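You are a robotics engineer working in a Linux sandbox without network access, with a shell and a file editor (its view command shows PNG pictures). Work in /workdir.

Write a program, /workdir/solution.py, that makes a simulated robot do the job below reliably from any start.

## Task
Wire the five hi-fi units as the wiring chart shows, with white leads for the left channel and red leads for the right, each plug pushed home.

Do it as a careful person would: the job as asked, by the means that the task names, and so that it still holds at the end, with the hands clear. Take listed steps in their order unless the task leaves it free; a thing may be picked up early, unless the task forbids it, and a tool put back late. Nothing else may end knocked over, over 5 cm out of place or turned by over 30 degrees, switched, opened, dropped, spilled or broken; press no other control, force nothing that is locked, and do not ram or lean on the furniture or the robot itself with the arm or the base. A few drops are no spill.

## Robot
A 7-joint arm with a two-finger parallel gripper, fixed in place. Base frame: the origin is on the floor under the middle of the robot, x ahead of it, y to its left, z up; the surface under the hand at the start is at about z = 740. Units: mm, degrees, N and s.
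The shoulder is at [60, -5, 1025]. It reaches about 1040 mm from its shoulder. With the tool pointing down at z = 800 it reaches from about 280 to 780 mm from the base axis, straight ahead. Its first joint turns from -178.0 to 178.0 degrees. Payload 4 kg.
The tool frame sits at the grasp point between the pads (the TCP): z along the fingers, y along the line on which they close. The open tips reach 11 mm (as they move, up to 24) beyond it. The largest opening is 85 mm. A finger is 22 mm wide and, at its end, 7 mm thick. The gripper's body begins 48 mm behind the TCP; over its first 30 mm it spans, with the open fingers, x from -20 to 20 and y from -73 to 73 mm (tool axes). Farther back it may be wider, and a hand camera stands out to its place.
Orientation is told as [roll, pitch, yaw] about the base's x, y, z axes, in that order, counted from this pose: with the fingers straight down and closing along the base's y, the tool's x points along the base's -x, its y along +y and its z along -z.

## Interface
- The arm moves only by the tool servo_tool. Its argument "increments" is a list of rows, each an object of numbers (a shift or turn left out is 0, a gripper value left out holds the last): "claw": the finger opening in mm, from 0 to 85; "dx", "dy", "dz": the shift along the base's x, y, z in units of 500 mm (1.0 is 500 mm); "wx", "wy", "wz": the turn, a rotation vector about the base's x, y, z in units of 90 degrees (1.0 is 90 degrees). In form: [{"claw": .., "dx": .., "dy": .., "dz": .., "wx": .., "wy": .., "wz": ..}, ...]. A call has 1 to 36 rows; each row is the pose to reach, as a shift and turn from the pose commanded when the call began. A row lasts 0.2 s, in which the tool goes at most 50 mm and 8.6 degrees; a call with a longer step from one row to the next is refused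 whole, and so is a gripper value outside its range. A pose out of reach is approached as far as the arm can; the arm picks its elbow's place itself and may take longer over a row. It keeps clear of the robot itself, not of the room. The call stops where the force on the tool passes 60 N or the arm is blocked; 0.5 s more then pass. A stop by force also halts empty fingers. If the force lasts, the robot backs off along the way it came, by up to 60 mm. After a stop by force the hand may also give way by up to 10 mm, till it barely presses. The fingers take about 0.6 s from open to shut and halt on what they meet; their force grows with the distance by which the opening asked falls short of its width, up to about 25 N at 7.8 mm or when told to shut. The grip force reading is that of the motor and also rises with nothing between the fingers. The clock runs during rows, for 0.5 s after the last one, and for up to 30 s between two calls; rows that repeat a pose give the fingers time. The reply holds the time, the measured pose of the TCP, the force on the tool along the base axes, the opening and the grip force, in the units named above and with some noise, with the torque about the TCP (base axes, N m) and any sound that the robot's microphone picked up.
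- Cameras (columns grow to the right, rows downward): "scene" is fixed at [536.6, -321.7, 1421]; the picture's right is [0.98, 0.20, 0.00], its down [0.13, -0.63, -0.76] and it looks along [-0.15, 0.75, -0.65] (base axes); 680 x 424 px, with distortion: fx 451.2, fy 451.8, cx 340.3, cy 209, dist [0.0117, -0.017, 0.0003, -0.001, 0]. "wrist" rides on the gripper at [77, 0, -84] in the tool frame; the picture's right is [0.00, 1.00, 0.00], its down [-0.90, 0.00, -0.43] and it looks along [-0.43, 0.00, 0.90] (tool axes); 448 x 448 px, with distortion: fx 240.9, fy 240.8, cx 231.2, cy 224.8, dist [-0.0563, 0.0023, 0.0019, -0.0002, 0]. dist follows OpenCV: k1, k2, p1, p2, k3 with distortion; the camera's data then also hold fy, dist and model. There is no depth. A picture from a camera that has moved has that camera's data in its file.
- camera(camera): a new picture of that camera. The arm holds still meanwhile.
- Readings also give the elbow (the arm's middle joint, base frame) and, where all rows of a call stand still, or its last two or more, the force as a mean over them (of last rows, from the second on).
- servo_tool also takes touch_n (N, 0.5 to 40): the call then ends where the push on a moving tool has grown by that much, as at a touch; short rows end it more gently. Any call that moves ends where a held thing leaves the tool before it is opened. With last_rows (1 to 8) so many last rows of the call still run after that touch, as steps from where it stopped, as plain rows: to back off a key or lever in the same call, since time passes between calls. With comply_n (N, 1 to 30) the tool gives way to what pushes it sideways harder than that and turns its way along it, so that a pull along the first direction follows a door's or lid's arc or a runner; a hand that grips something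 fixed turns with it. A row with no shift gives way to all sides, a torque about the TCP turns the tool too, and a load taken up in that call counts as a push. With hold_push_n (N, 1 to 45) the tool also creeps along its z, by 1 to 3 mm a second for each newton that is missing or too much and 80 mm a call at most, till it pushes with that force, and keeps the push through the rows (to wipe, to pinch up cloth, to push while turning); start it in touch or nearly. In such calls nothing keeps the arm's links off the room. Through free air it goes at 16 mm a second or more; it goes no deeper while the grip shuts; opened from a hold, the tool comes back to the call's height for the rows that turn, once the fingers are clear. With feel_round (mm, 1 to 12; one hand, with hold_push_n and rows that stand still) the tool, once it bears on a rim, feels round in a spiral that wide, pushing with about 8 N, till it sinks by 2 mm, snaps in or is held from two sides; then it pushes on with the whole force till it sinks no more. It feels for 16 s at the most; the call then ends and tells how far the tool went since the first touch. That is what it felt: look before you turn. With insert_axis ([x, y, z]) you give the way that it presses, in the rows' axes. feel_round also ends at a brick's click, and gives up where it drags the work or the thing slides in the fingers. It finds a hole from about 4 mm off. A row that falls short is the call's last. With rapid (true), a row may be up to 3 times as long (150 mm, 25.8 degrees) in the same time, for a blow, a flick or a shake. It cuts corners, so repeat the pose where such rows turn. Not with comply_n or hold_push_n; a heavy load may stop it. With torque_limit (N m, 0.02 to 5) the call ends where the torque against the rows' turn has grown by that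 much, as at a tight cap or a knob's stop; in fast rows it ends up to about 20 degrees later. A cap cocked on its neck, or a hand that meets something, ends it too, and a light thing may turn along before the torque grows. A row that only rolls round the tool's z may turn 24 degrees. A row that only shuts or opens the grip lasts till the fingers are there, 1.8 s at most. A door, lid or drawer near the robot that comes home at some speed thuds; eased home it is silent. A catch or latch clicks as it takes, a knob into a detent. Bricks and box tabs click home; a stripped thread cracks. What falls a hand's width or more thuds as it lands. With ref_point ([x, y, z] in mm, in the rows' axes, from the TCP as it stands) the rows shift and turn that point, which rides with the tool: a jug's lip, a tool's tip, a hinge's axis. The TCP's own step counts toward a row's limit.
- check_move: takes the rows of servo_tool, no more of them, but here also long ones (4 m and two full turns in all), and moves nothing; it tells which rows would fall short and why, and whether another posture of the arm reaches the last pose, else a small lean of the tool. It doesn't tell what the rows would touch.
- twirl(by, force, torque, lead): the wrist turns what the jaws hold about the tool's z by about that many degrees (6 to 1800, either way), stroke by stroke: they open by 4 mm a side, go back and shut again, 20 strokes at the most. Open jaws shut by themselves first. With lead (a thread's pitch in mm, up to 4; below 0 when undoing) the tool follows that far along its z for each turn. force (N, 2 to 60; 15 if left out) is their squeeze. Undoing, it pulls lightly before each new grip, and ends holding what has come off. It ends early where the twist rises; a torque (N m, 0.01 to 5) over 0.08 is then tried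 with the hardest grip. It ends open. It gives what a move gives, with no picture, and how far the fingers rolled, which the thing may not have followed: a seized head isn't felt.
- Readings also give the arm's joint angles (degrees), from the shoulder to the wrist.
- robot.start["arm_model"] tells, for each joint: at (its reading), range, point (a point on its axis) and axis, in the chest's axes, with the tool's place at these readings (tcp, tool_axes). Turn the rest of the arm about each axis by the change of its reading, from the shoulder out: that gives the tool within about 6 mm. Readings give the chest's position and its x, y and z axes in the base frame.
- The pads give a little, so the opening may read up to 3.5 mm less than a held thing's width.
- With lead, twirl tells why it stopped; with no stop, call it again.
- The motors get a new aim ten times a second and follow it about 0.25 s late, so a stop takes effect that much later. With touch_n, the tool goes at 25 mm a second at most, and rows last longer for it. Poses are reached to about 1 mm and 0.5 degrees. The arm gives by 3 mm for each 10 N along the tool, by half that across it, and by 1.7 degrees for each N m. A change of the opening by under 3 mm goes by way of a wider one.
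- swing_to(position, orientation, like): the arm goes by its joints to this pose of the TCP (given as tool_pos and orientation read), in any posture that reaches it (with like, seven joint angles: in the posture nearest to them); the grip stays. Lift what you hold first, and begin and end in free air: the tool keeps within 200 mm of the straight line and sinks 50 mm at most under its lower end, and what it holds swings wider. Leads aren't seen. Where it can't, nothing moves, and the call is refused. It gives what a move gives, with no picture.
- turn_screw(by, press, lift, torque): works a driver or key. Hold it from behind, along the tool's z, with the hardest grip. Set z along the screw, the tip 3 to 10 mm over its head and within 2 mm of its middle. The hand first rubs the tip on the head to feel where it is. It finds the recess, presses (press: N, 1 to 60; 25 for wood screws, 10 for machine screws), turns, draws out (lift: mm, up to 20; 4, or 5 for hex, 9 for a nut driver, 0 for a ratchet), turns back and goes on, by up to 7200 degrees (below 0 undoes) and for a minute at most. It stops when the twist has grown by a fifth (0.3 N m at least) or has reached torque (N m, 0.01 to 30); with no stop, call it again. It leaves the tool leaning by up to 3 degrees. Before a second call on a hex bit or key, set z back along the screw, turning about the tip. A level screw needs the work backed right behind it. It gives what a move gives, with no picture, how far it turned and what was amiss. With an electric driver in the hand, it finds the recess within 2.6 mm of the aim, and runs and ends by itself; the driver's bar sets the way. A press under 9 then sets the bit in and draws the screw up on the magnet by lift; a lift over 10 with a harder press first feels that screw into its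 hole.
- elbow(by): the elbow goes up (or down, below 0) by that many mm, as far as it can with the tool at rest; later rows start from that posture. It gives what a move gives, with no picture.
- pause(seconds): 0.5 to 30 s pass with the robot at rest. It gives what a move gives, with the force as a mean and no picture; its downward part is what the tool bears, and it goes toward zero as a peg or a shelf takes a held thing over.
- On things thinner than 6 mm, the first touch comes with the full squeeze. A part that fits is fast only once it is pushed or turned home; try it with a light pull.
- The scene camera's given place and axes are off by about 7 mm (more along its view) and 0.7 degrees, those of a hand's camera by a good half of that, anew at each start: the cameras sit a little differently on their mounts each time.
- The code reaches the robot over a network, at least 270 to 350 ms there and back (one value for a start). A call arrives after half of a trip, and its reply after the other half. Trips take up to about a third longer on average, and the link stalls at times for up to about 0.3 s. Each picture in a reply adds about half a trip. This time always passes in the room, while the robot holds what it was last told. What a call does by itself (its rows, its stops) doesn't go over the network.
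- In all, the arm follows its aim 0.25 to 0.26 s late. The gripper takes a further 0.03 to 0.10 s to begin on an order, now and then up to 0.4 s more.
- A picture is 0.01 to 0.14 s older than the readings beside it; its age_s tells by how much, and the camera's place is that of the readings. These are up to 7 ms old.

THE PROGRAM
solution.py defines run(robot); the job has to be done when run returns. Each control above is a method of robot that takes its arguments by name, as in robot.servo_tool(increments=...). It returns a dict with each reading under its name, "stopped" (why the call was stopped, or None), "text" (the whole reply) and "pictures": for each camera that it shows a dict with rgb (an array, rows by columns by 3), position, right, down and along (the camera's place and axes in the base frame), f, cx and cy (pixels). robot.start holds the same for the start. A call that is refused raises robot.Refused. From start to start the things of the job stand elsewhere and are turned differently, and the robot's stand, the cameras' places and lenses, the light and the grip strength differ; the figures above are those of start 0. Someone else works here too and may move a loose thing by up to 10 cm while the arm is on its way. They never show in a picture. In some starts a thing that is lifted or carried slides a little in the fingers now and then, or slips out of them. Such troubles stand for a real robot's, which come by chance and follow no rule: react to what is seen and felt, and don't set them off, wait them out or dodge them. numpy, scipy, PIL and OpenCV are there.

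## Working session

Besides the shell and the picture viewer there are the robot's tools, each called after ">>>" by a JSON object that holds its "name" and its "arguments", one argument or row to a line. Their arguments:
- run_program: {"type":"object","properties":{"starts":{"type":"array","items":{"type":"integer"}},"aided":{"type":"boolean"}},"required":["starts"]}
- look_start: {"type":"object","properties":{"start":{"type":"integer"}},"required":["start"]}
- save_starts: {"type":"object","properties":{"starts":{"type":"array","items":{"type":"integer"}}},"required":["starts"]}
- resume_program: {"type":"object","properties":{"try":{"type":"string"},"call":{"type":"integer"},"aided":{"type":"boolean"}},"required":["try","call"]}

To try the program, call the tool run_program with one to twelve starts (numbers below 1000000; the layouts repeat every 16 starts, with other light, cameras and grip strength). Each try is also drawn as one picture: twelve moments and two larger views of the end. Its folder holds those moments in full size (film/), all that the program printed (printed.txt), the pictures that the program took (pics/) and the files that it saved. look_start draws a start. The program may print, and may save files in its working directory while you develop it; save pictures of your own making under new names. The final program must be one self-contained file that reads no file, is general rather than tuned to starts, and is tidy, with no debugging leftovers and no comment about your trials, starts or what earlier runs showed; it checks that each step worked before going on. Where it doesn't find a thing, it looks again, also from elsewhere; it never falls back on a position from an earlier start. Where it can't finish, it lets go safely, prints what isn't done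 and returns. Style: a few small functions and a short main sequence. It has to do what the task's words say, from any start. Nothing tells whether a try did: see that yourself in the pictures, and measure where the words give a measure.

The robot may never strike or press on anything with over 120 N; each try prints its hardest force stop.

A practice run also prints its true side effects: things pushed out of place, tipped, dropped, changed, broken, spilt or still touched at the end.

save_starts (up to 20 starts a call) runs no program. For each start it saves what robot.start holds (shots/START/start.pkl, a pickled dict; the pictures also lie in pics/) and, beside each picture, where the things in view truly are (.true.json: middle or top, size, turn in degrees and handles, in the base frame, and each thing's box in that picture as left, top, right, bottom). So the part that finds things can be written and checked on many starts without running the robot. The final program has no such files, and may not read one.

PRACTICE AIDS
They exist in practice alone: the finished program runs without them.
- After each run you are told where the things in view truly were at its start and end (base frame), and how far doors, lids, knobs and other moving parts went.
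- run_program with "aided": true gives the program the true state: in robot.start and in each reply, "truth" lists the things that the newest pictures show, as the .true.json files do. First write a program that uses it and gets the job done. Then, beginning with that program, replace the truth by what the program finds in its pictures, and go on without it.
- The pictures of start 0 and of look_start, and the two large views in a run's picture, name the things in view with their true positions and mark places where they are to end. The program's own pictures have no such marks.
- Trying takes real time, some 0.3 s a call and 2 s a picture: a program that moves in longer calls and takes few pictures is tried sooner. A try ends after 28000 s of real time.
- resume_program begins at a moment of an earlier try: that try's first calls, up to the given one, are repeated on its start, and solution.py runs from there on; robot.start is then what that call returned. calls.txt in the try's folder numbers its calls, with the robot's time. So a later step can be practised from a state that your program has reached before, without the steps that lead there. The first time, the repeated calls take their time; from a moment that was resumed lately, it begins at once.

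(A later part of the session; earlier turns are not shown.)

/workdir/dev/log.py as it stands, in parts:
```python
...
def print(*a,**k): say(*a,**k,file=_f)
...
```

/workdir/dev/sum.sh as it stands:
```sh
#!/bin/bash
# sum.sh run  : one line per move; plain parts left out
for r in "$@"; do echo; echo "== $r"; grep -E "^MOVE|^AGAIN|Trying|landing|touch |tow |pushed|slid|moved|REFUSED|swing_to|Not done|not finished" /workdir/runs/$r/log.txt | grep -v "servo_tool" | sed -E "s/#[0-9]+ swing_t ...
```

```bash
cd /workdir && dev/sum.sh 020_start15 020_start12 020_start7 020_start13; grep -h ROUGH runs/020_start*/log.txt; grep -h RACK runs/020_start*/log.txt
```

```text
== 020_start15
 SWING 
 0 r [-48 148] -3 0.81 PARK > r [-49 189] [-152 198] -19 0.91 > r [-240 150] [-240 139] -27 0.9 
 1 r [-152 198] -19 0.91 PARK > r [-240 205] [-214 195] -33 0.92 
 2 w [-150 144] -9 0.95 197 OK > w [-163 111] [-116 85] -18 0.85 > r [-236 140] [-207 168] -33 0.9 
 3 w [-116 85] -18 0.85 105 Trying again: injected drop > w [-110 105] [-99 87] -33 0.94 > r [-208 196] [-191 195] -19 0.89 > r [-207 168] [-183 174] -18 0.9 
 4 w [-99 87] -33 0.94 105 landing [0.19, -38, 0, 23, 1] slid [-2.8 0.1 2.2] OK > r [-191 195] [-177 190] 36 0.47 > r [-183 174] [-148 154] 39 0.93 
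 5 r [-148 154] 39 0.93 PARK > r [-177 190] [-188 185] 30 0.92 > r [-240 135] [-219 135] 25 0.89 
 6 r [-92 59] -3 0.81 167 Trying: injected half push AGAIN slid [-3.2 -0.4 -1.5] pushed [-41 -0.2 0.4] False slid [-4.8 5 -3.4] Trying again: the plug sits badly in the fingers > r [-91 24] [-103 30] -9 0.89 > r [-110 167] [-182 164] 30 0.9 
 8 r [-182 164] 30 0.9 167 landing [1.17, 37, 1, 23, 1] tow 0.27 [-254 116 743] 33 [-295 149 747] > r [-103 30] [-171 52] -12 0.89 > r [-182 164] [-213 177] 28 0.7 > r [-188 185] [-194 200] 33 0.93 > r [-218 135] [-231 146] 33 0.89 
 9 w [-52 266] 9 0.84 45 Trying: injected door drop Trying again: the fingers do not hold the right thing > w [-58 306] [-61 284] 53 0.95 > w [-110 45] [-45 45] -36 0.96 
 10 w [-45 45] -36 0.96 45 landing [0.17, -31, 0, 23, 0] OK 
 11 w [-62 285] 53 0.86 288 OK 
 12 r [-214 174] 33 0.64 167 landing [2.08, -70, -4, 11, 1] tow 0.31 [-295 128 743] 22 [-295 147 747] 
 13 r [-208 175] 17 0.78 167 landing [1.62, -50, 2, 23, 1] tow 0.71 [-253 158 743] 23 [-287 167 747] touch 3.1 > r [-208 175] [-245 181] 10 0.87 > r [-191 199] [-197 205] 45 0.48 
 14 r [-245 181] 10 0.87 167 landing [0.19, -28, 5, 23, 1] touch 60.7 Trying again: the fingers came down on something > r [-197 205] [-199 203] 45 0.53 
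 15 r [-245 181] 9 0.88 167 landing [0.45, -43, 4, 23, 1] touch 82.4 Trying again: the fingers came down on something 
 16 r [-245 181] 9 0.87 167 tow 0.34 [-286 170 743] 25 [-280 160 747] 
 17 r [-241 176] 24 0.88 167 slid [1.8 1 9.4] Trying again: the plug sits badly in the fingers > r [-177 53] [-185 68] -30 0.92 > r [-110 167] [-232 183] -15 0.82 
 18 r [-232 183] -15 0.82 167 landing [0.19, -31, 0, 23, 1] Trying again: the fingers do not hold the right thing > r [-232 183] [-229 175] -21 0.82 
 19 r [-221 146] 24 0.9 15 Trying: injected half push > r [-185 67] [-191 63] -7 0.86 > r [-229 175] [-215 161] 19 0.88 > r [-197 201] [-222 207] 79 0.86 AGAIN slid [-1.8 -0.1 -1.9] pushed [-19.8 0.2 0.7] True 
 21 r [-222 207] 78 0.89 258 OK > r [-191 63] [-150 112] -33 0.81 > r [-215 162] [-135 152] -57 0.85 
 22 r [-91 -142] 1 0.81 PARK > r [-240 -145] [-234 -151] -12 0.88 > r [-95 -102] [-185 -107] -15 0.85 
 23 w [-147 -223] 9 0.94 -258 Trying again: injected drop > w [-154 -183] [-143 -177] 32 0.94 > w [-110 -258] [-108 -243] 21 0.92 
 24 w [-108 -243] 21 0.92 -258 landing [0.29, -68, -2, 11, 0] Trying again: the fingers do not hold the right thing > w [-108 -243] [-78 -231] 18 0.86 > r [-54 -288] [-26 -303] -51 0.87 > r [-73 -322] [-61 -331] -39 0.86 
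 25 w [-78 -231] 18 0.86 -258 tow 0.03 [-128 -248 743] 23 [-293 -252 747] > w [-142 -173] [-220 -203] 6 0.9 > w [-78 -231] [-236 -238] 14 0.92 
 26 r [-59 -333] -45 0.8 -288 OK > r [-25 -303] [-21 -307] -39 0.41 
 27 r [-21 -307] -39 0.41 -136 tow 0.1 [-73 -294 743] 2 [-295 -263 747] > r [-21 -307] [-25 -307] -22 0.36 
 28 r [-25 -307] -22 0.36 -136 landing [2.23, -65, -3, 23, 0] tow 0.13 [-96 -293 743] -2 [-295 -275 747] > r [-25 -307] [-24 -302] -48 0.44 
 29 r [-24 -302] -48 0.44 -136 tow 0.08 [-61 -271 743] -26 [-287 -265 747] touch 25.9 Trying again: the fingers came down on something 
 30 r [-22 -306] -42 0.9 -136 tow 0.16 [-81 -263 743] -18 [-295 -266 747] > r [-22 -306] [-196 -281] -24 0.86 
 31 r [-196 -281] -24 0.86 -136 OK 
 32 w [-237 -236] 11 0.89 -258 OK > w [-219 -204] [-175 -159] 59 0.9 
 33 w [-175 -159] 59 0.9 -106 landing [0.24, -25, 0, 23, 1] Trying: injected door drop Trying again: the fingers do not hold the right thing > w [-110 -106] [-53 -95] 30 0.96 > r [-233 -151] [-227 -142] -5 0.9 
 34 w [-53 -95] 30 0.96 -106 pushed [-42.8 0.2 0] False slid [-3.2 1.1 -6] OK 
 35 r [-185 -108] -15 0.86 PARK Not done: selector OUT w, equaliser IN w, selector OUT r, equaliser IN r, selector IN 1 
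== 020_start12
 SWING 
 0 r [-154 194] -11 0.89 PARK > r [-151 234] [-172 236] -12 0.88 
 1 w [-105 130] 1 0.87 192 OK > w [-102 92] [-90 87] -41 0.82 
 2 w [-90 87] -41 0.82 100 Trying again: injected drop > w [-110 100] [-71 86] -37 0.92 > r [-236 194] [-221 180] -28 0.92 
 3 w [-71 86] -37 0.92 100 landing [0.17, -31, 0, 23, 0] pushed [-46 0 -1.8] False slid [0 0.4 3] Trying: injected half push AGAIN slid [-0.8 -0.9 0] pushed [-19.2 0.4 0.1] True 
 5 r [-110 56] -6 0.79 162 Trying: injected door drop Trying again: the fingers do not hold the right thing > r [-110 162] [-57 155] 3 0.86 
 6 r [-57 155] 3 0.86 162 landing [0.17, -31, 0, 23, 0] OK 
 7 r [-105 19] -39 0.83 70 OK 
 8 r [-173 236] -12 0.89 253 landing [0.29, -62, 2, 15, 0] Trying again: the fingers do not hold the right thing > w [-100 278] [-70 300] 36 0.95 > r [-173 236] [-145 226] -21 0.9 
 9 r [-145 226] -21 0.9 253 landing [0.24, -37, 6, 23, 0] Trying again: the fingers do not hold the right thing > w [-70 300] [-61 310] 50 0.95 > w [-109 322] [-102 330] 28 0.86 > r [-145 226] [-126 210] -36 0.86 
 10 r [-126 210] -36 0.86 253 tow 0.11 [-162 234 743] -35 [-281 242 747] > r [-126 210] [-238 222] -33 0.93 
 11 w [-61 309] 46 0.82 40 slid [0.8 0.1 4.5] Trying: injected half push > w [-98 334] [-106 280] 63 0.94 > w [-110 40] [-46 40] -24 0.86 > r [-223 180] [-255 180] -25 0.95 
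 12 w [-46 40] -24 0.86 40 OK 
 13 w [-110 276] 57 0.88 283 OK 
 14 r [-238 220] -27 0.94 253 OK > r [-255 180] [-235 150] -95 0.88 
 15 r [-235 150] -95 0.88 10 Trying again: injected drop > r [-110 10] [-131 71] -70 0.84 
 16 r [-131 71] -70 0.84 10 landing [0.32, 31, 0, 23, 0] slid [-0.5 -0.1 -4.9] pushed [-14.8 0.5 -1.8] True 
 17 w [-95 -58] -9 0.91 PARK > w [-93 -19] [-163 -9] -33 0.96 
 18 w [-175 -175] -15 0.94 PARK > w [-184 -214] [-212 -208] 3 0.97 
 19 r [-57 -101] -24 0.8 -50 OK > w [-235 -54] [-204 -53] -51 0.91 > r [-72 -138] [-63 -145] -26 0.86 
 20 r [-63 -145] -26 0.86 -233 Trying: injected door drop Trying again: the fingers do not hold the right thing > w [-204 -53] [-184 -126] -39 0.94 > r [-110 -233] [-44 -231] -41 0.91 
 21 r [-44 -231] -41 0.91 -233 landing [0.17, -31, 0, 23, 0] OK > w [-184 -126] [-167 -141] -27 0.86 
 22 w [-153 -12] -4 0.95 -20 slid [1.5 -0.2 5.2] pushed [-44.7 0.1 0.6] False slid [-1.2 -0.8 -4.5] OK > w [-167 -141] [-170 -155] -54 0.9 
 23 w [-170 -155] -54 0.9 -203 landing [0.18, -42, 0, 23, 1] Trying again: the fingers do not hold the right thing > w [-170 -155] [-154 -172] -66 0.93 
 24 w [-154 -172] -66 0.93 -203 landing [0.15, -13, 2, 23, 1] OK 
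 25 w [-212 -208] 3 1.0 PARK 
 26 r [-96 -277] 5 0.87 -141 slid [2 -0.8 0] pushed [-16.5 0.9 -2.3] True > r [-92 -317] [-85 -309] -48 0.85 
 27 r [-85 -309] -48 0.85 -293 OK 
 28 w [-238 -206] 3 0.97 -263 OK > w [-241 -170] [-209 -143] 84 0.85 
 29 w [-209 -143] 84 0.85 -111 OK 
== 020_start7
REFUSED it found no way there; nothing > REFUSED it found no way there; nothing > REFUSED it found no way there; nothing > SWING 
 0 r [-75 185] 0 0.79 PARK > r [-78 225] [-151 237] -30 0.92 > r [-240 185] [-232 183] -46 0.92 
 1 w [-120 137] -5 0.9 197 OK > w [-121 99] [-107 83] -38 0.84 > r [-232 183] [-201 188] -53 0.95 
 2 w [-107 83] -38 0.84 106 landing [0.15, -17, 0, 23, 1] Trying again: injected drop > w [-110 106] [-91 93] -42 0.94 
 3 w [-91 93] -42 0.94 106 landing [0.1, 2, 0, 23, 0] OK 
 4 r [-125 60] -7 0.83 167 Trying: injected half push > r [-131 23] [-122 23] -48 0.86 AGAIN slid [-2.8 -0.5 -0.4] pushed [-31.2 0.1 0.3] False slid [-0.2 -0.1 0.8] Trying: injected door drop Trying again: the fingers do not hold the right thing > r [-110 167] [-56 164] 0 0.86 
 6 r [-56 164] 0 0.86 167 OK 
 7 r [-122 23] -53 0.83 76 OK 
 8 r [-151 237] -30 0.92 PARK > r [-240 250] [-220 243] -34 0.93 
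 9 w [-96 278] -23 0.88 46 Trying: injected half push > w [-82 316] [-78 286] 54 0.87 > r [-220 243] [-193 186] -39 0.68 > r [-202 186] [-205 178] -34 0.63 AGAIN slid [-0.2 -0.2 0.4] OK 
 11 w [-79 284] 56 0.89 289 OK 
 12 r [-193 186] -38 0.67 259 landing [0.19, -30, 6, 23, 1] Trying again: the fingers do not hold the right thing 
 13 r [-192 189] -41 0.99 259 landing [0.4, -61, 0, 23, 1] touch 58.4 Trying again: the fingers came down on something 
 14 r [-192 189] -39 0.96 259 tow 0.15 [-225 216 743] -42 [-276 238 747] > r [-192 189] [-214 206] -36 0.94 
 15 r [-214 206] -36 0.94 259 touch 3.0 OK > r [-206 175] [-188 179] -96 0.84 
 16 r [-188 179] -96 0.84 16 landing [0.12, -11, 0, 23, 1] OK 
 17 r [-69 -149] -3 0.79 PARK > r [-240 -145] [-229 -153] -24 0.87 > r [-69 -108] [-170 -105] -21 0.91 
 18 r [-170 -105] -21 0.91 PARK 
 19 r [-177 -255] 13 0.88 PARK > r [-166 -295] [-177 -296] 15 0.89 
 20 w [-78 -179] -3 0.84 -106 Trying again: injected drop > w [-110 -106] [-72 -138] 3 0.91 
 21 w [-72 -138] 3 0.91 -106 landing [0.17, -31, 0, 23, 0] OK > r [-233 -152] [-222 -124] -2 0.84 
 22 w [-77 -219] -30 0.89 -257 Trying: injected door drop Trying again: the fingers do not hold the right thing > w [-110 -257] [-50 -257] -36 0.89 
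 23 w [-50 -257] -36 0.89 -257 landing [0.17, -31, 0, 23, 0] OK 
 24 w [-83 -63] 0 0.86 -197 OK > w [-85 -23] [-78 -31] 42 0.87 > r [-238 -93] [-238 -93] -11 0.0 
 25 w [-78 -31] 42 0.87 -14 OK > r [-238 -93] [-224 -110] -9 0.74 
 26 r [-177 -296] 16 0.91 -287 OK > r [-234 -255] [-208 -205] 85 0.87 
 27 r [-208 -205] 85 0.87 -136 OK 
 28 r [-221 -126] 5 0.69 -227 landing [0.61, -32, -6, 23, 1] tow 0.14 [-279 -129 743] 8 [-294 -167 747] > r [-221 -126] [-236 -161] 1 0.88 
 29 r [-224 -111] -6 0.9 -44 OK > r [-236 -161] [-215 -175] -85 0.86 
 30 r [-215 -175] -85 0.86 -227 OK 
== 020_start13
 SWING 
 0 r [-145 194] -27 0.82 PARK > r [-240 205] [-225 182] -63 0.87 
 1 w [-93 133] -8 0.83 194 OK > w [-96 96] [-90 87] -26 0.84 > r [-225 182] [-209 188] -57 0.7 
 2 w [-90 87] -26 0.84 103 Trying again: injected drop > w [-110 103] [-67 96] -38 0.93 
 3 w [-67 96] -38 0.93 103 landing [0.17, -31, 0, 23, 0] OK 
 4 r [-84 55] -14 0.78 164 Trying: injected half push AGAIN slid [0.2 -0.1 -0.8] pushed [-32.6 0.3 0.6] False slid [0.2 -0.1 0] Trying: injected door drop Trying again: the fingers do not hold the right thing > r [-110 164] [-50 163] 1 0.86 
 6 r [-50 163] 1 0.86 164 OK 
 7 r [-81 16] -44 0.77 73 OK 
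 8 r [-136 232] -38 0.73 256 landing [0.07, 2, -2, 23, 0] Trying: injected half push AGAIN slid [-0.5 -0.1 0] OK 
 10 r [-214 181] -70 0.86 13 OK 
 11 w [-53 295] 27 0.81 43 OK > w [-74 329] [-93 284] 51 0.83 
 12 w [-93 284] 51 0.83 286 pushed [-16.8 0.6 -2.3] True 
 13 r [-111 -145] -6 0.83 PARK > w [-137 -181] [-185 -169] -1 0.85 > w [-139 -223] [-174 -213] -6 0.88 > r [-116 -106] [-227 -112] 4 0.82 
 14 w [-185 -169] -1 0.85 -109 Trying again: injected drop > w [-174 -213] [-145 -225] -18 0.85 > w [-110 -109] [-122 -130] -2 0.92 > r [-237 -143] [-222 -142] 3 0.84 
 15 w [-122 -130] -2 0.92 PARK landing [0.17, -31, 0, 23, 0] > w [-145 -225] [-220 -207] 0 0.84 
 16 w [-90 -65] -3 0.85 -200 OK > w [-90 -25] [-82 -34] 45 0.87 
 17 w [-82 -34] 45 0.87 -17 slid [2 -0.1 0.8] Trying: injected door drop Trying again: the fingers do not hold the right thing > w [-110 -17] [-49 -27] 44 0.88 
 18 w [-49 -27] 44 0.88 -17 landing [0.17, -31, 0, 23, 1] OK 
 19 r [-132 -281] -4 0.8 -139 OK 
 20 r [-134 -314] -35 0.79 -290 OK 
 21 r [-223 -144] 5 0.81 -230 OK > w [-223 -213] [-153 -208] 17 0.91 > w [-240 -177] [-240 -177] -3 0.0 > r [-228 -113] [-207 -155] 93 0.81 
 22 r [-207 -155] 93 0.81 -47 slid [2 0 -0.8] OK > w [-153 -208] [-106 -262] -3 0.64 > w [-240 -177] [-59 -214] 26 0.52 
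 23 w [-59 -214] 26 0.52 -109 landing [0.83, -50, 4, 15, 1] tow 0.65 [-98 -230 743] 18 [-282 -248 747] touch 4.4 > w [-106 -262] [-109 -281] -54 0.52 > w [-59 -214] [-112 -242] -15 0.88 
 24 w [-112 -242] -15 0.88 -109 landing [0.19, 2, 2, 23, 0] OK > w [-109 -281] [-121 -284] -90 0.92 
 25 w [-121 -284] -90 0.92 -260 slid [3.2 0.2 1.1] pushed [-22 0.3 -0.9] False OK 
ROUGH (array([ 590., -198.,    0.]), 0)
ROUGH (array([ 584., -192.,    0.]), 0)
ROUGH (array([590., -96.,   0.]), 0)
ROUGH (array([590., -96.,   0.]), 0)
ROUGH (array([ 536., -144.,    0.]), 0)
ROUGH (array([ 536., -144.,    0.]), 0)
ROUGH (array([ 524., -204.,    0.]), 0)
ROUGH (array([ 542., -198.,    0.]), 0)
RACK [ 589.9 -196.     0. ] -0.01 [-5.63 -0.62 -2.94 -0.19  0.22 -0.2 ] [  0.  283.2 774.5]
RACK [590.8 -98.    0. ] 0.03 [-1.55  2.17 -1.96  0.03 -0.23 -0.2 ] [  0.  285.8 775.4]
RACK [ 540.1 -150.     0. ] 0.01 [ 0.25  1.83 -5.86 -0.45 -0.14 -0.09] [  0.  288.1 774.7]
RACK [ 540.6 -201.     0. ] 0.03 [ 0.07 -3.96  2.6  -0.05  0.27 -0.06] [  0.  288.9 774.9]
```

```bash
cd /workdir && awk '/^MOVE 14 /,/^MOVE 16 /' runs/020_start15/log.txt | cut -c1-260; echo; awk '/^MOVE 17 /,/^MOVE 19 /' runs/020_start15/log.txt | grep -v "pic$" | cut -c1-230 | head -60
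```

```text
MOVE 14 t 725.3 red [-245.  181.] 10 0.87 ('streamer', 'OUT', 'red') 167
  check: would fall short: row 2, 3, 4 (row 2: joint 4 at its end (1 is at the shoulder); short by 36.0 mm and 4.0 degrees; another posture of the arm reaches the last pose)
  #385 servo_tool t=733 [318.2, 36.2, 872.2] [-0.6, -0.2, 9.8] F [0.0, -0.3, 0.5] gap 22.6 q [-48, 49, -94, 132, -123, -67, -68] 
  #386 pic
   landing [0.19, -28.0, 5.0, 23.0, 1.0]
  #387 servo_tool t=736 [260.7, 27.0, 833.2] [0.1, 0.1, 13.9] F [0.3, 0.2, 1.3] gap 22.6 q [-48, 43, -85, 145, -118, -51, -70] out of reach, approached as far as the arm can: row 5 (row 5: joint 4 at its end (1 is at the shoulder); short by 15.0 mm and 0.0 deg
  #388 servo_tool t=738 [263.2, 27.4, 824.6] [0.2, 0.7, 13.8] F [0.0, -0.3, 0.0] gap 22.6 q [-46, 47, -85, 144, -115, -54, -73] out of reach, approached as far as the arm can: row 3 (row 3: joint 4 at its end (1 is at the shoulder); short by 6.0 mm and 0.0 deg
   touch 60.7 [2.  0.1 0. ]
Trying again: the fingers came down on something.
  #389 servo_tool t=739 [263.2, 27.2, 824.6] [0.2, 0.7, 13.8] F [0.17, -0.15, -0.23] gap 25.8 q [-46, 47, -85, 144, -115, -54, -73] 
  #390 servo_tool t=743 [264.3, 28.1, 901.3] [0.2, 0.7, 13.8] F [-0.3, -0.8, 0.1] gap 25.8 q [-59, 43, -105, 136, -134, -66, -60] 
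  #392 servo_tool t=746 [387.1, 89.7, 959.2] [0.1, 0.1, 0.1] F [0.3, 0.9, 1.2] gap 85.4 q [-40, 40, -90, 111, -137, -74, -63] 
  #393 pic
  #395 servo_tool t=749 [388.6, -150.6, 956.6] [0.1, 0.0, 0.1] F [0.3, 0.0, -0.1] gap 85.4 q [-76, 52, -98, 107, -128, -85, -32] 
  #396 pic
  #398 servo_tool t=753 [390.5, -388.7, 951.0] [0.3, 0.0, 0.1] F [-0.6, 0.4, 0.3] gap 85.4 q [-85, 64, -93, 79, -115, -97, 3] 
  #399 pic
  #401 servo_tool t=756 [470.5, -450.5, 948.4] [0.1, 0.0, 0.2] F [-0.4, -0.3, 0.3] gap 85.4 q [-71, 67, -86, 53, -111, -100, 16] 
  #402 pic
  #404 servo_tool t=759 [470.5, -259.6, 947.1] [-0.3, 0.0, 0.1] F [0.6, 1.0, 0.5] gap 85.4 q [-70, 61, -91, 85, -118, -93, -16] 
  #405 pic
  #407 servo_tool t=763 [469.5, -39.9, 943.5] [-0.2, 0.0, 0.1] F [0.0, -0.1, -0.9] gap 85.4 q [-51, 54, -91, 100, -125, -84, -47] 
  #408 pic
  #410 servo_tool t=766 [469.1, 149.0, 942.6] [-0.1, 0.1, 0.0] F [-0.1, 0.4, -0.4] gap 85.4 q [-23, 51, -84, 95, -128, -81, -67] 
  #411 pic
   seats [-17.5, -17.0, -17.0, -18.0]
   moved red [-197.  205.] [-199.  203.] 45 0.53
MOVE 15 t 766.3 red [-245.  181.] 9 0.88 ('streamer', 'OUT', 'red') 167
  check: would fall short: row 2, 3, 4 (row 2: joint 4 at its end (1 is at the shoulder); short by 36.0 mm and 4.0 degrees; another posture of the arm reaches the last pose)
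  #414 servo_tool t=776 [317.9, 33.4, 874.5] [0.1, -0.1, 8.7] F [-0.7, -0.3, 0.0] gap 22.6 q [-50, 50, -95, 132, -123, -68, -68] 
  #415 pic
   landing [0.45, -43.0, 4.0, 23.0, 1.0]
  #416 servo_tool t=780 [249.3, 22.4, 851.0] [0.1, 0.3, 13.9] F [-0.7, 0.0, 0.4] gap 22.6 q [-55, 33, -85, 145, -129, -44, -56] out of reach, approached as far as the arm can: row 4 (row 4: joint 4 at its end (1 is at the shoulder); short by 17.0 mm and 0.0 de
  #417 servo_tool t=782 [250.8, 22.3, 846.3] [0.1, 0.3, 13.9] F [-0.2, -0.1, 0.0] gap 22.6 q [-53, 35, -85, 145, -126, -45, -59] out of reach, approached as far as the arm can: row 2 (row 2: joint 4 at its end (1 is at the shoulder); short by 6.0 mm and 0.0 de
   touch 82.4 [ 2.  -0.9  0. ]
Trying again: the fingers came down on something.
  #418 servo_tool t=783 [250.9, 22.4, 846.4] [-0.1, 0.7, 13.9] F [-0.1, -0.05, 0.11] gap 26.1 q [-52, 35, -84, 144, -127, -46, -59] 
  #419 servo_tool t=787 [251.8, 22.8, 912.5] [-0.1, 0.7, 13.9] F [-0.4, 0.0, 0.3] gap 26.1 q [-68, 34, -105, 137, -141, -60, -48] 
  #421 servo_tool t=789 [387.5, 92.5, 969.9] [0.0, 0.3, -0.1] F [0.1, -0.1, 0.2] gap 85.3 q [-40, 32, -83, 109, -145, -70, -54] 
  #422 pic
  #424 servo_tool t=793 [388.1, -152.0, 960.2] [0.3, 0.1, -0.1] F [-0.5, -0.4, 0.1] gap 85.3 q [-77, 43, -89, 107, -135, -77, -24] 
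  #425 pic
  #427 servo_tool t=797 [390.1, -387.8, 955.9] [0.1, 0.1, 0.0] F [0.1, 0.0, 0.6] gap 85.3 q [-85, 57, -83, 79, -123, -90, 7] 
  #428 pic
  #430 servo_tool t=800 [470.2, -450.5, 948.1] [0.4, 0.3, 0.0] F [0.3, 0.6, 0.4] gap 85.3 q [-70, 63, -76, 53, -119, -96, 18] 
  #431 pic
  #433 servo_tool t=803 [470.1, -261.5, 947.8] [0.0, 0.0, 0.0] F [0.1, 0.3, 0.3] gap 85.3 q [-70, 54, -82, 85, -125, -86, -11] 
  #434 pic
  #436 servo_tool t=806 [469.9, -39.7, 945.8] [-0.3, 0.0, 0.0] F [0.4, -0.2, 0.4] gap 85.3 q [-51, 46, -82, 100, -132, -77, -40] 
  #437 pic
  #439 servo_tool t=809 [469.0, 150.4, 942.5] [-0.3, 0.1, -0.1] F [-0.3, 0.7, 0.1] gap 85.3 q [-22, 45, -75, 95, -134, -75, -61] 
  #440 pic
   seats [-17.5, -18.5, -17.5, -17.0]
MOVE 16 t 809.4 red [-245.  181.] 9 0.87 ('streamer', 'OUT', 'red') 167

MOVE 17 t 849.0 red [-241.  176.] 24 0.88 ('streamer', 'OUT', 'red') 167
  check: would fall short: row 2, 3 (row 2: joint 4 at its end (1 is at the shoulder); short by 34.0 mm and 3.0 degrees; another posture of the arm reaches the last pose)
  #463 servo_tool t=856 [321.8, 38.2, 871.8] [0.1, -0.1, 23.9] F [0.2, 0.2, 0.3] gap 23.5 q [-49, 44, -88, 131, -126, -60, -48] 
   landing [0.0, 1.0, 0.0, 23.0, 1.0]
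  #465 servo_tool t=860 [294.7, 23.8, 801.9] [0.0, -0.1, 26.8] F [-0.2, -0.4, -0.7] gap 23.5 q [-43, 49, -75, 142, -109, -50, -59] 
  #466 servo_tool t=864 [303.2, 27.0, 764.1] [0.1, 0.0, 27.3] F [0.3, -1.1, 0.1] gap 23.5 q [-37, 54, -67, 142, -97, -49, -67] stopped in row 15: the force on the tool changed by as much as was asked; the commanded pose now lies o
   touch 0.2 [ 0.1 -1.3  0. ]
  #467 servo_tool t=866 [303.2, 26.9, 764.4] [0.1, 0.0, 27.3] F [0.07, -0.61, 0.98] gap 13.4 q [-37, 54, -67, 142, -97, -49, -67] 
  #468 servo_tool t=870 [282.9, 16.6, 815.2] [0.1, 4.3, 27.3] F [0.9, -0.6, -0.1] gap 13.4 q [-44, 47, -77, 139, -118, -54, -52] 
  #469 servo_tool t=872 [469.3, 18.3, 819.3] [-0.1, 0.1, 0.0] F [-0.4, -0.2, -0.2] gap 13.4 q [-37, 53, -67, 110, -121, -60, -56] 
   slid [1.8 1.  9.4] [81, 57, 23]
  #471 servo_tool t=881 [302.7, 25.4, 782.7] [-0.2, 0.0, 0.1] F [0.3, -0.4, 0.1] gap 13.4 q [-37, 46, -64, 141, -105, -42, -86] 
  #472 servo_tool t=884 [302.6, 24.7, 767.9] [-0.2, 0.0, 0.1] F [0.8, -1.1, 1.4] gap 13.4 q [-35, 48, -60, 142, -100, -41, -91] stopped in row 5: the force on the tool changed by as much as was asked; the commanded pose now lies o
Trying again: the plug sits badly in the fingers.
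  #473 servo_tool t=885 [302.5, 24.7, 767.9] [-0.2, 0.0, 0.1] F [0.2, 0.06, 0.27] gap 26.2 q [-35, 48, -60, 142, -100, -41, -91] 
  #474 servo_tool t=890 [303.0, 24.9, 868.7] [-0.2, 0.0, 0.0] F [0.0, -0.1, 0.4] gap 26.2 q [-53, 37, -85, 135, -130, -53, -65] 
  #476 servo_tool t=892 [387.1, 89.2, 940.0] [0.1, 0.2, -0.2] F [-0.3, -0.5, 0.3] gap 85.4 q [-39, 37, -84, 113, -139, -68, -60] 
  #479 servo_tool t=896 [390.0, -150.2, 940.6] [0.1, 0.1, -0.3] F [-0.1, -0.3, 0.1] gap 85.4 q [-76, 48, -91, 109, -130, -78, -29] 
  #482 servo_tool t=899 [389.3, -390.9, 939.1] [0.5, 0.1, -0.2] F [-0.6, -0.4, -0.4] gap 85.4 q [-85, 60, -85, 80, -120, -91, 6] 
  #485 servo_tool t=902 [469.5, -449.4, 940.7] [0.4, 0.3, -0.3] F [0.9, -0.5, -0.7] gap 85.4 q [-71, 65, -80, 54, -116, -97, 16] 
  #488 servo_tool t=906 [470.3, -260.2, 939.7] [-0.1, -0.2, 0.1] F [-1.1, -0.2, 0.4] gap 85.4 q [-70, 57, -85, 86, -122, -87, -13] 
  #491 servo_tool t=909 [471.3, -40.5, 941.4] [-0.4, -0.2, 0.1] F [0.2, 0.8, 0.5] gap 85.4 q [-51, 49, -85, 100, -129, -79, -43] 
  #494 servo_tool t=912 [470.4, 150.0, 940.9] [-0.3, -0.2, 0.0] F [1.8, -0.3, 0.3] gap 85.4 q [-22, 47, -78, 96, -132, -77, -64] 
   seats [-18.0, -16.5, -17.5, -17.0, None]
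   moved red [-177.   53.] [-185.   68.] -30 0.92
   moved red [-110.  167.] [-232.  183.] -15 0.82
MOVE 18 t 911.7 red [-232.  183.] -15 0.82 ('streamer', 'OUT', 'red') 167
  check: would fall short: row 2, 3 (row 2: joint 4 at its end (1 is at the shoulder); short by 23.0 mm and 2.0 degrees; another posture of the arm reaches the last pose)
  #498 servo_tool t=922 [330.4, 29.5, 870.7] [0.1, 0.0, -15.1] F [0.3, -0.1, 0.0] gap 23.1 q [-50, 40, -83, 130, -129, -56, -80] 
   landing [0.19, -31.0, 0.0, 23.0, 1.0]
  #500 servo_tool t=925 [280.0, 41.4, 801.2] [0.1, 0.0, -23.0] F [0.1, 0.4, -0.4] gap 23.1 q [-34, 38, -63, 144, -112, -37, -108] 
  #501 servo_tool t=929 [286.2, 39.4, 764.1] [0.0, 0.1, -23.0] F [0.1, 0.0, 0.3] gap 23.1 q [-37, 72, -85, 145, -97, -73, -128] stopped in row 14: the force on the tool changed by as much as was asked; the commanded pose now lies 
   touch 0.2 [1.7 0.5 0. ]
  #502 servo_tool t=930 [286.3, 39.3, 764.1] [0.0, 0.1, -23.0] F [-1.1, -0.5, 0.8] gap 22.6 q [-37, 72, -85, 145, -97, -73, -128] out of reach, approached as far as the arm can: row 1 (row 1: joint 4 at its end (1 is at the should
  #503 servo_tool t=932 [286.2, 39.3, 764.3] [0.0, 0.1, -23.0] F [0.11, -0.1, 0.83] gap 7.6 q [-37, 72, -85, 145, -97, -73, -128] 
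Trying again: the fingers do not hold the right thing.
  #504 servo_tool t=933 [286.2, 39.3, 764.3] [0.0, 0.1, -23.0] F [-0.07, -0.07, 0.22] gap 26.3 q [-37, 72, -85, 145, -97, -73, -128] 
  #505 servo_tool t=939 [285.8, 39.0, 870.1] [0.0, 0.1, -23.0] F [0.0, 0.3, -0.4] gap 26.3 q [-45, 60, -105, 137, -121, -78, -115] 
  #507 servo_tool t=941 [382.3, 93.4, 940.3] [0.2, 0.4, 0.3] F [0.7, -0.5, -1.3] gap 85.3 q [-34, 62, -107, 113, -122, -93, -84] 
  #510 servo_tool t=944 [385.4, -149.4, 941.1] [0.2, 0.1, 0.1] F [-0.5, -0.5, -0.7] gap 85.3 q [-71, 66, -109, 109, -119, -98, -44] 
  #513 servo_tool t=948 [388.6, -387.7, 941.0] [0.1, 0.1, 0.0] F [-0.2, -0.3, 0.2] gap 85.3 q [-85, 68, -98, 81, -110, -100, 0] 
  #516 servo_tool t=951 [468.0, -448.1, 941.4] [-0.1, 0.1, 0.1] F [0.6, -0.2, 0.3] gap 85.3 q [-71, 70, -93, 56, -105, -103, 13] 
  #519 servo_tool t=954 [467.9, -260.8, 939.6] [-0.2, 0.1, 0.1] F [0.5, 0.2, 0.7] gap 85.3 q [-70, 65, -96, 86, -113, -97, -19] 
  #522 servo_tool t=958 [469.3, -38.4, 941.0] [-0.3, 0.1, 0.0] F [0.2, 0.0, 0.5] gap 85.3 q [-50, 58, -95, 100, -121, -89, -51] 
  #525 servo_tool t=961 [470.5, 149.4, 938.4] [0.0, -0.2, 0.0] F [-0.2, -0.1, 0.3] gap 85.3 q [-23, 55, -88, 96, -124, -85, -70] 
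   seats [-17.5, -18.0, -17.5, -17.0]
   moved red [-232.  183.] [-229.  175.] -21 0.82
MOVE 19 t 961.4 red [-221.  146.] 24 0.9 ('selector', 'IN 2', 'red') 15
```

```bash
cd /workdir && head -30 runs/020_start7/log.txt | cut -c1-330;  awk '/^MOVE 29 /,/^MOVE 30 /' runs/020_start15/log.txt | cut -c1-260 | head -12
```

```text
ROUGH (array([ 524., -204.,    0.]), 0)
  #2 servo_tool t=10 [380.1, -0.3, 1080.8] [-0.1, -15.3, 0.0] F [0.8, -0.6, 0.2] gap 85.3 q [-81, 33, -121, 109, 39, 78, 134] 
  #3 pic
  #4 pic
ROUGH (array([ 542., -198.,    0.]), 0)
  #5 servo_tool t=19 [380.2, -0.1, 1080.8] [-0.1, -15.0, 0.0] F [0.17, -0.33, 0.06] gap 85.3 q [-80, 33, -120, 109, 38, 78, 134] 
REFUSED it found no way there; nothing moved
  check: would fall short: row 1 (row 1: joint 7 at its end (1 is at the shoulder); short by 14.0 mm and 1.0 degrees; another posture of the arm reaches the last pose)
  #7 servo_tool t=21 [380.2, -0.1, 1080.8] [-0.1, -15.0, 0.0] F [0.03, 0.27, -0.27] gap 85.3 q [-80, 33, -120, 109, 38, 78, 134] 
REFUSED it found no way there; nothing moved
  check: would fall short: row 1 (row 1: joint 7 at its end (1 is at the shoulder); short by 14.0 mm and 1.0 degrees; another posture of the arm reaches the last pose)
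  #9 servo_tool t=23 [380.2, -0.1, 1080.8] [-0.1, -15.0, 0.0] F [0.0, 0.03, 0.09] gap 85.3 q [-80, 33, -120, 109, 38, 78, 134] 
REFUSED it found no way there; nothing moved
  check: would fall short: row 1 (row 1: joint 7 at its end (1 is at the shoulder); short by 14.0 mm and 1.0 degrees; another posture of the arm reaches the last pose)
  #11 servo_tool t=24 [380.2, -0.0, 1080.8] [-0.1, -15.0, 0.0] F [0.05, 0.16, -0.02] gap 85.3 q [-80, 33, -120, 109, 38, 78, 134] 
  #12 swing_to t=40 [362.3, -48.2, 989.6] [0.2, 0.0, 0.1] F [-0.3, 0.5, 0.2] gap 85.3 q [65, 15, 92, 115, -17, 66, -146] 
  #14 servo_tool t=43 [502.4, -408.8, 856.2] [-0.2, -32.0, 0.1] F [-0.2, 0.7, 0.2] gap 85.3 q [-30, 46, 42, 96, -76, 57, -69] 
  #15 pic
  #17 servo_tool t=47 [498.5, -200.6, 858.0] [-0.3, -32.0, 0.1] F [1.3, 0.2, 0.3] gap 85.3 q [-7, 31, 39, 126, -91, 37, -60] 
  #18 pic
  #20 servo_tool t=50 [501.8, 12.0, 857.9] [-0.1, -32.0, 0.0] F [-0.1, 1.1, 0.6] gap 85.3 q [29, 25, 35, 136, -127, 17, -56] 
  #21 pic
  #23 servo_tool t=56 [541.3, -49.8, 867.9] [0.0, -5.1, -22.0] F [-0.1, 0.7, 1.0] gap 85.3 q [-31, 39, -42, 98, -144, -51, -47] 
  #24 pic
  #26 servo_tool t=59 [500.9, -126.6, 856.9] [0.2, -32.0, 22.2] F [-0.3, 0.6, 0.3] gap 85.3 q [-74, 45, -61, 122, -121, -16, -2] 
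  #27 pic
  #29 servo_tool t=62 [549.7, -200.4, 865.1] [0.1, 0.1, 0.0] F [-1.1, -0.1, -0.1] gap 85.3 q [-49, 50, -52, 82, -138, -66, -9] 
  #30 pic
  #32 servo_tool t=66 [503.4, -275.5, 856.2] [0.0, -31.9, -22.0] F [0.0, 0.8, 0.1] gap 85.3 q [-41, 29, -6, 120, -107, 4, -59] 
  #33 pic
MOVE 29 t 1376.2 red [ -24. -302.] -48 0.44 ('booster', 'IN', 'red') -136
   tow 0.08 [ -61. -271.  743.] -26 [-287. -265.  747.]
  #744 servo_tool t=1384 [480.0, -422.0, 893.2] [0.3, 0.3, -26.1] F [0.8, 0.6, 0.1] gap 15.8 q [-66, 55, -50, 63, -140, -77, -4] 
  #745 servo_tool t=1386 [479.2, -421.7, 801.9] [0.2, 0.1, -26.1] F [0.0, 0.3, 0.9] gap 15.8 q [-66, 61, -47, 69, -136, -66, -8] 
  #746 servo_tool t=1388 [480.2, -420.5, 789.8] [0.0, -0.3, -26.1] F [-0.4, -0.6, 1.8] gap 15.8 q [-66, 61, -46, 71, -135, -64, -9] stopped in row 6: the force on the tool changed by as much as was asked; the commanded pose now lies on the row's line, as far a
   touch 25.9 [0.7 0.7 0. ]
Trying again: the fingers came down on something.
  #747 servo_tool t=1390 [479.9, -420.6, 789.8] [0.1, -0.3, -26.0] F [0.91, 0.73, 1.92] gap 25.6 q [-66, 61, -46, 71, -135, -64, -9] 
  #748 servo_tool t=1395 [479.7, -421.2, 868.1] [0.2, 0.1, -26.1] F [0.9, 0.3, -0.1] gap 25.6 q [-66, 56, -49, 66, -139, -74, -5] 
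  #750 servo_tool t=1397 [389.0, -390.0, 938.3] [0.1, 0.1, 0.5] F [-0.1, 0.1, 0.5] gap 85.3 q [-80, 46, -60, 81, -139, -75, 19] 
  #751 pic
  #753 servo_tool t=1401 [390.1, -152.0, 939.7] [0.1, 0.3, 0.2] F [0.2, -0.8, -0.5] gap 85.3 q [-71, 30, -67, 109, -148, -62, -8] 
```

```bash
cd /workdir && cat > /tmp/st.py <<'EOF'
import glob,re
rows=[]
for f in sorted(glob.glob('runs/01[4-9]_*/log.txt')+glob.glob('runs/02*/log.txt')):
    t=open(f).read()
    for m in t.split('\nMOVE ')[1:]:
        l=re.search(r'landing \[([^\]]*)\]',m)
        if not l: continue
        v=[float(x) for x in l.group(1).split(',')]
        if '   tow ' in m: continue
        tr=re.search(r'Trying again: (.*)',m)
        tr=tr.group(1) if tr else ''
        if 'injected' in m.split('AGAIN')[0]: tr=''
        rows.append((v[1],v[2],v[3],v[0],v[4] if len(v)>4 else -1,f[5:-8],m.split()[0],tr[:40], 'reach' if 'out of reach' in m else ''))
n=sum(1 for r in rows if -7<=r[0]<=2); bad=[r for r in rows if -7<=r[0]<=2 and r[7]]
print('direct',n,'bad',len(bad))
for r in bad: print(r)
print()
for r in sorted(rows):
    if not -7<=r[0]<=2: print(*r)
EOF
python3 /tmp/st.py; grep -c "out of reach" runs/01[89]*/log.txt runs/020*/log.txt; grep -h "out of reach" runs/01[89]*/log.txt | sed -E 's/q \[[^]]*\]//' | cut -c1-260 | head -20
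```

```text
direct 362 bad 6
(-1.0, 2.0, 23.0, 0.01, 1.0, '014_start10', '9', 'the fingers came down on something.', '')
(0.0, 0.0, 23.0, 0.0, 0.0, '014_start10', '11', 'the fingers came down on something.', '')
(-7.0, -2.0, 23.0, 1.98, 1.0, '014_start10', '24', 'the lead is caught.', '')
(0.0, 1.0, 23.0, 0.0, 1.0, '019_start38', '20', 'the fingers came down on something.', '')
(0.0, 0.0, 23.0, 0.0, 1.0, '019_start46', '17', 'the fingers came down on something.', '')
(1.0, 0.0, 23.0, 0.0, 1.0, '020_start15', '17', 'the plug sits badly in the fingers.', '')

-68.0 -2.0 11.0 0.29 0.0 020_start15 24 the fingers do not hold the right thing. 
-62.0 2.0 15.0 0.29 0.0 020_start12 8 the fingers do not hold the right thing. 
-61.0 0.0 23.0 0.4 1.0 020_start7 13 the fingers came down on something. reach
-60.0 0.0 23.0 0.22 0.0 014_start2 13 the lead is caught. 
-54.0 1.0 11.0 0.75 1.0 014_start2 19 the plug sits badly in the fingers. 
-53.0 0.0 23.0 0.21 1.0 014_start7 8 the fingers do not hold the right thing. 
-50.0 0.0 23.0 0.2 0.0 018_start2 2  
-50.0 0.0 23.0 0.2 1.0 014_start7 18 the fingers do not hold the right thing. 
-45.0 0.0 23.0 0.19 0.0 014_start7 10 the lead is caught. 
-43.0 0.0 23.0 0.19 1.0 018_start3 15 the fingers do not hold the right thing. 
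-43.0 4.0 23.0 0.45 1.0 020_start15 15 the fingers came down on something. reach
-42.0 0.0 23.0 0.18 1.0 020_start12 23 the fingers do not hold the right thing. 
-42.0 2.0 11.0 1.21 1.0 014_start2 18 the fingers came down on something. 
-38.0 0.0 23.0 0.19 1.0 020_start15 4  
-37.0 6.0 23.0 0.24 0.0 020_start12 9 the fingers do not hold the right thing. 
-32.0 0.0 23.0 0.17 1.0 014_start10 10  
-32.0 6.0 23.0 0.27 1.0 014_start7 9  
-31.0 0.0 23.0 0.17 0.0 020_start12 21  
-31.0 0.0 23.0 0.17 0.0 020_start12 3  
-31.0 0.0 23.0 0.17 0.0 020_start12 6  
-31.0 0.0 23.0 0.17 0.0 020_start13 15  
-31.0 0.0 23.0 0.17 0.0 020_start13 3  
-31.0 0.0 23.0 0.17 0.0 020_start15 10  
-31.0 0.0 23.0 0.17 0.0 020_start7 21  
-31.0 0.0 23.0 0.17 0.0 020_start7 23  
-31.0 0.0 23.0 0.17 1.0 019_start38 21  
-31.0 0.0 23.0 0.17 1.0 019_start46 18  
-31.0 0.0 23.0 0.17 1.0 020_start13 18  
-31.0 0.0 23.0 0.19 1.0 020_start15 18 the fingers do not hold the right thing. reach
-31.0 0.0 23.0 0.35 1.0 019_start33 3  
-30.0 6.0 23.0 0.19 1.0 020_start7 12 the fingers do not hold the right thing. reach
-28.0 5.0 23.0 0.19 1.0 020_start15 14 the fingers came down on something. reach
-27.0 -5.0 23.0 0.2 0.0 014_start10 12 the plug did not go in. 
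-27.0 0.0 23.0 0.15 0.0 014_start10 21  
-27.0 4.0 23.0 0.24 1.0 018_start10 18  
-27.0 5.0 23.0 0.42 1.0 018_start3 23  
-26.0 -5.0 23.0 0.18 0.0 014_start2 8  
-26.0 -1.0 11.0 0.55 1.0 018_start3 1  
-25.0 0.0 23.0 0.24 1.0 020_start15 33  
-22.0 0.0 23.0 0.14 1.0 019_start33 17  
-21.0 2.0 23.0 0.18 0.0 019_start32 8  
-20.0 0.0 23.0 0.14 1.0 014_start2 9  
-19.0 0.0 23.0 0.14 1.0 018_start10 1  
-18.0 0.0 23.0 0.14 1.0 019_start36 17  
-17.0 0.0 23.0 0.15 1.0 020_start7 2  
-15.0 1.0 23.0 0.18 1.0 019_start43 2  
-13.0 2.0 23.0 0.15 1.0 020_start12 24  
-11.0 0.0 23.0 0.12 1.0 020_start7 16  
8.0 0.0 23.0 0.27 0.0 019_start43 9  
16.0 0.0 23.0 0.28 0.0 018_start3 3  
18.0 -2.0 23.0 0.31 0.0 018_start3 13  
19.0 -3.0 23.0 0.3 0.0 014_start9 26 the fingers came down on something. 
20.0 -3.0 23.0 0.3 0.0 014_start9 10  
23.0 3.0 23.0 0.34 0.0 019_start38 7  
26.0 -2.0 23.0 0.31 0.0 014_start9 23 the fingers came down on something. 
29.0 -4.0 23.0 0.33 0.0 014_start9 20 the fingers came down on something. 
31.0 0.0 23.0 0.32 0.0 020_start12 16  
33.0 0.0 23.0 0.37 0.0 019_start43 14  
34.0 7.0 23.0 0.35 0.0 019_start38 12  
44.0 0.0 23.0 0.46 0.0 014_start9 24 the fingers came down on something. 
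44.0 0.0 23.0 0.52 0.0 014_start9 21 the fingers came down on something. 
runs/018_start10/log.txt:0
runs/018_start2/log.txt:0
runs/018_start3/log.txt:0
runs/018_start9/log.txt:0
runs/019_start32/log.txt:0
runs/019_start33/log.txt:0
runs/019_start36/log.txt:0
runs/019_start37/log.txt:0
runs/019_start38/log.txt:0
runs/019_start40/log.txt:0
runs/019_start43/log.txt:0
runs/019_start46/log.txt:0
runs/020_start12/log.txt:0
runs/020_start13/log.txt:0
runs/020_start15/log.txt:5
runs/020_start7/log.txt:3
```

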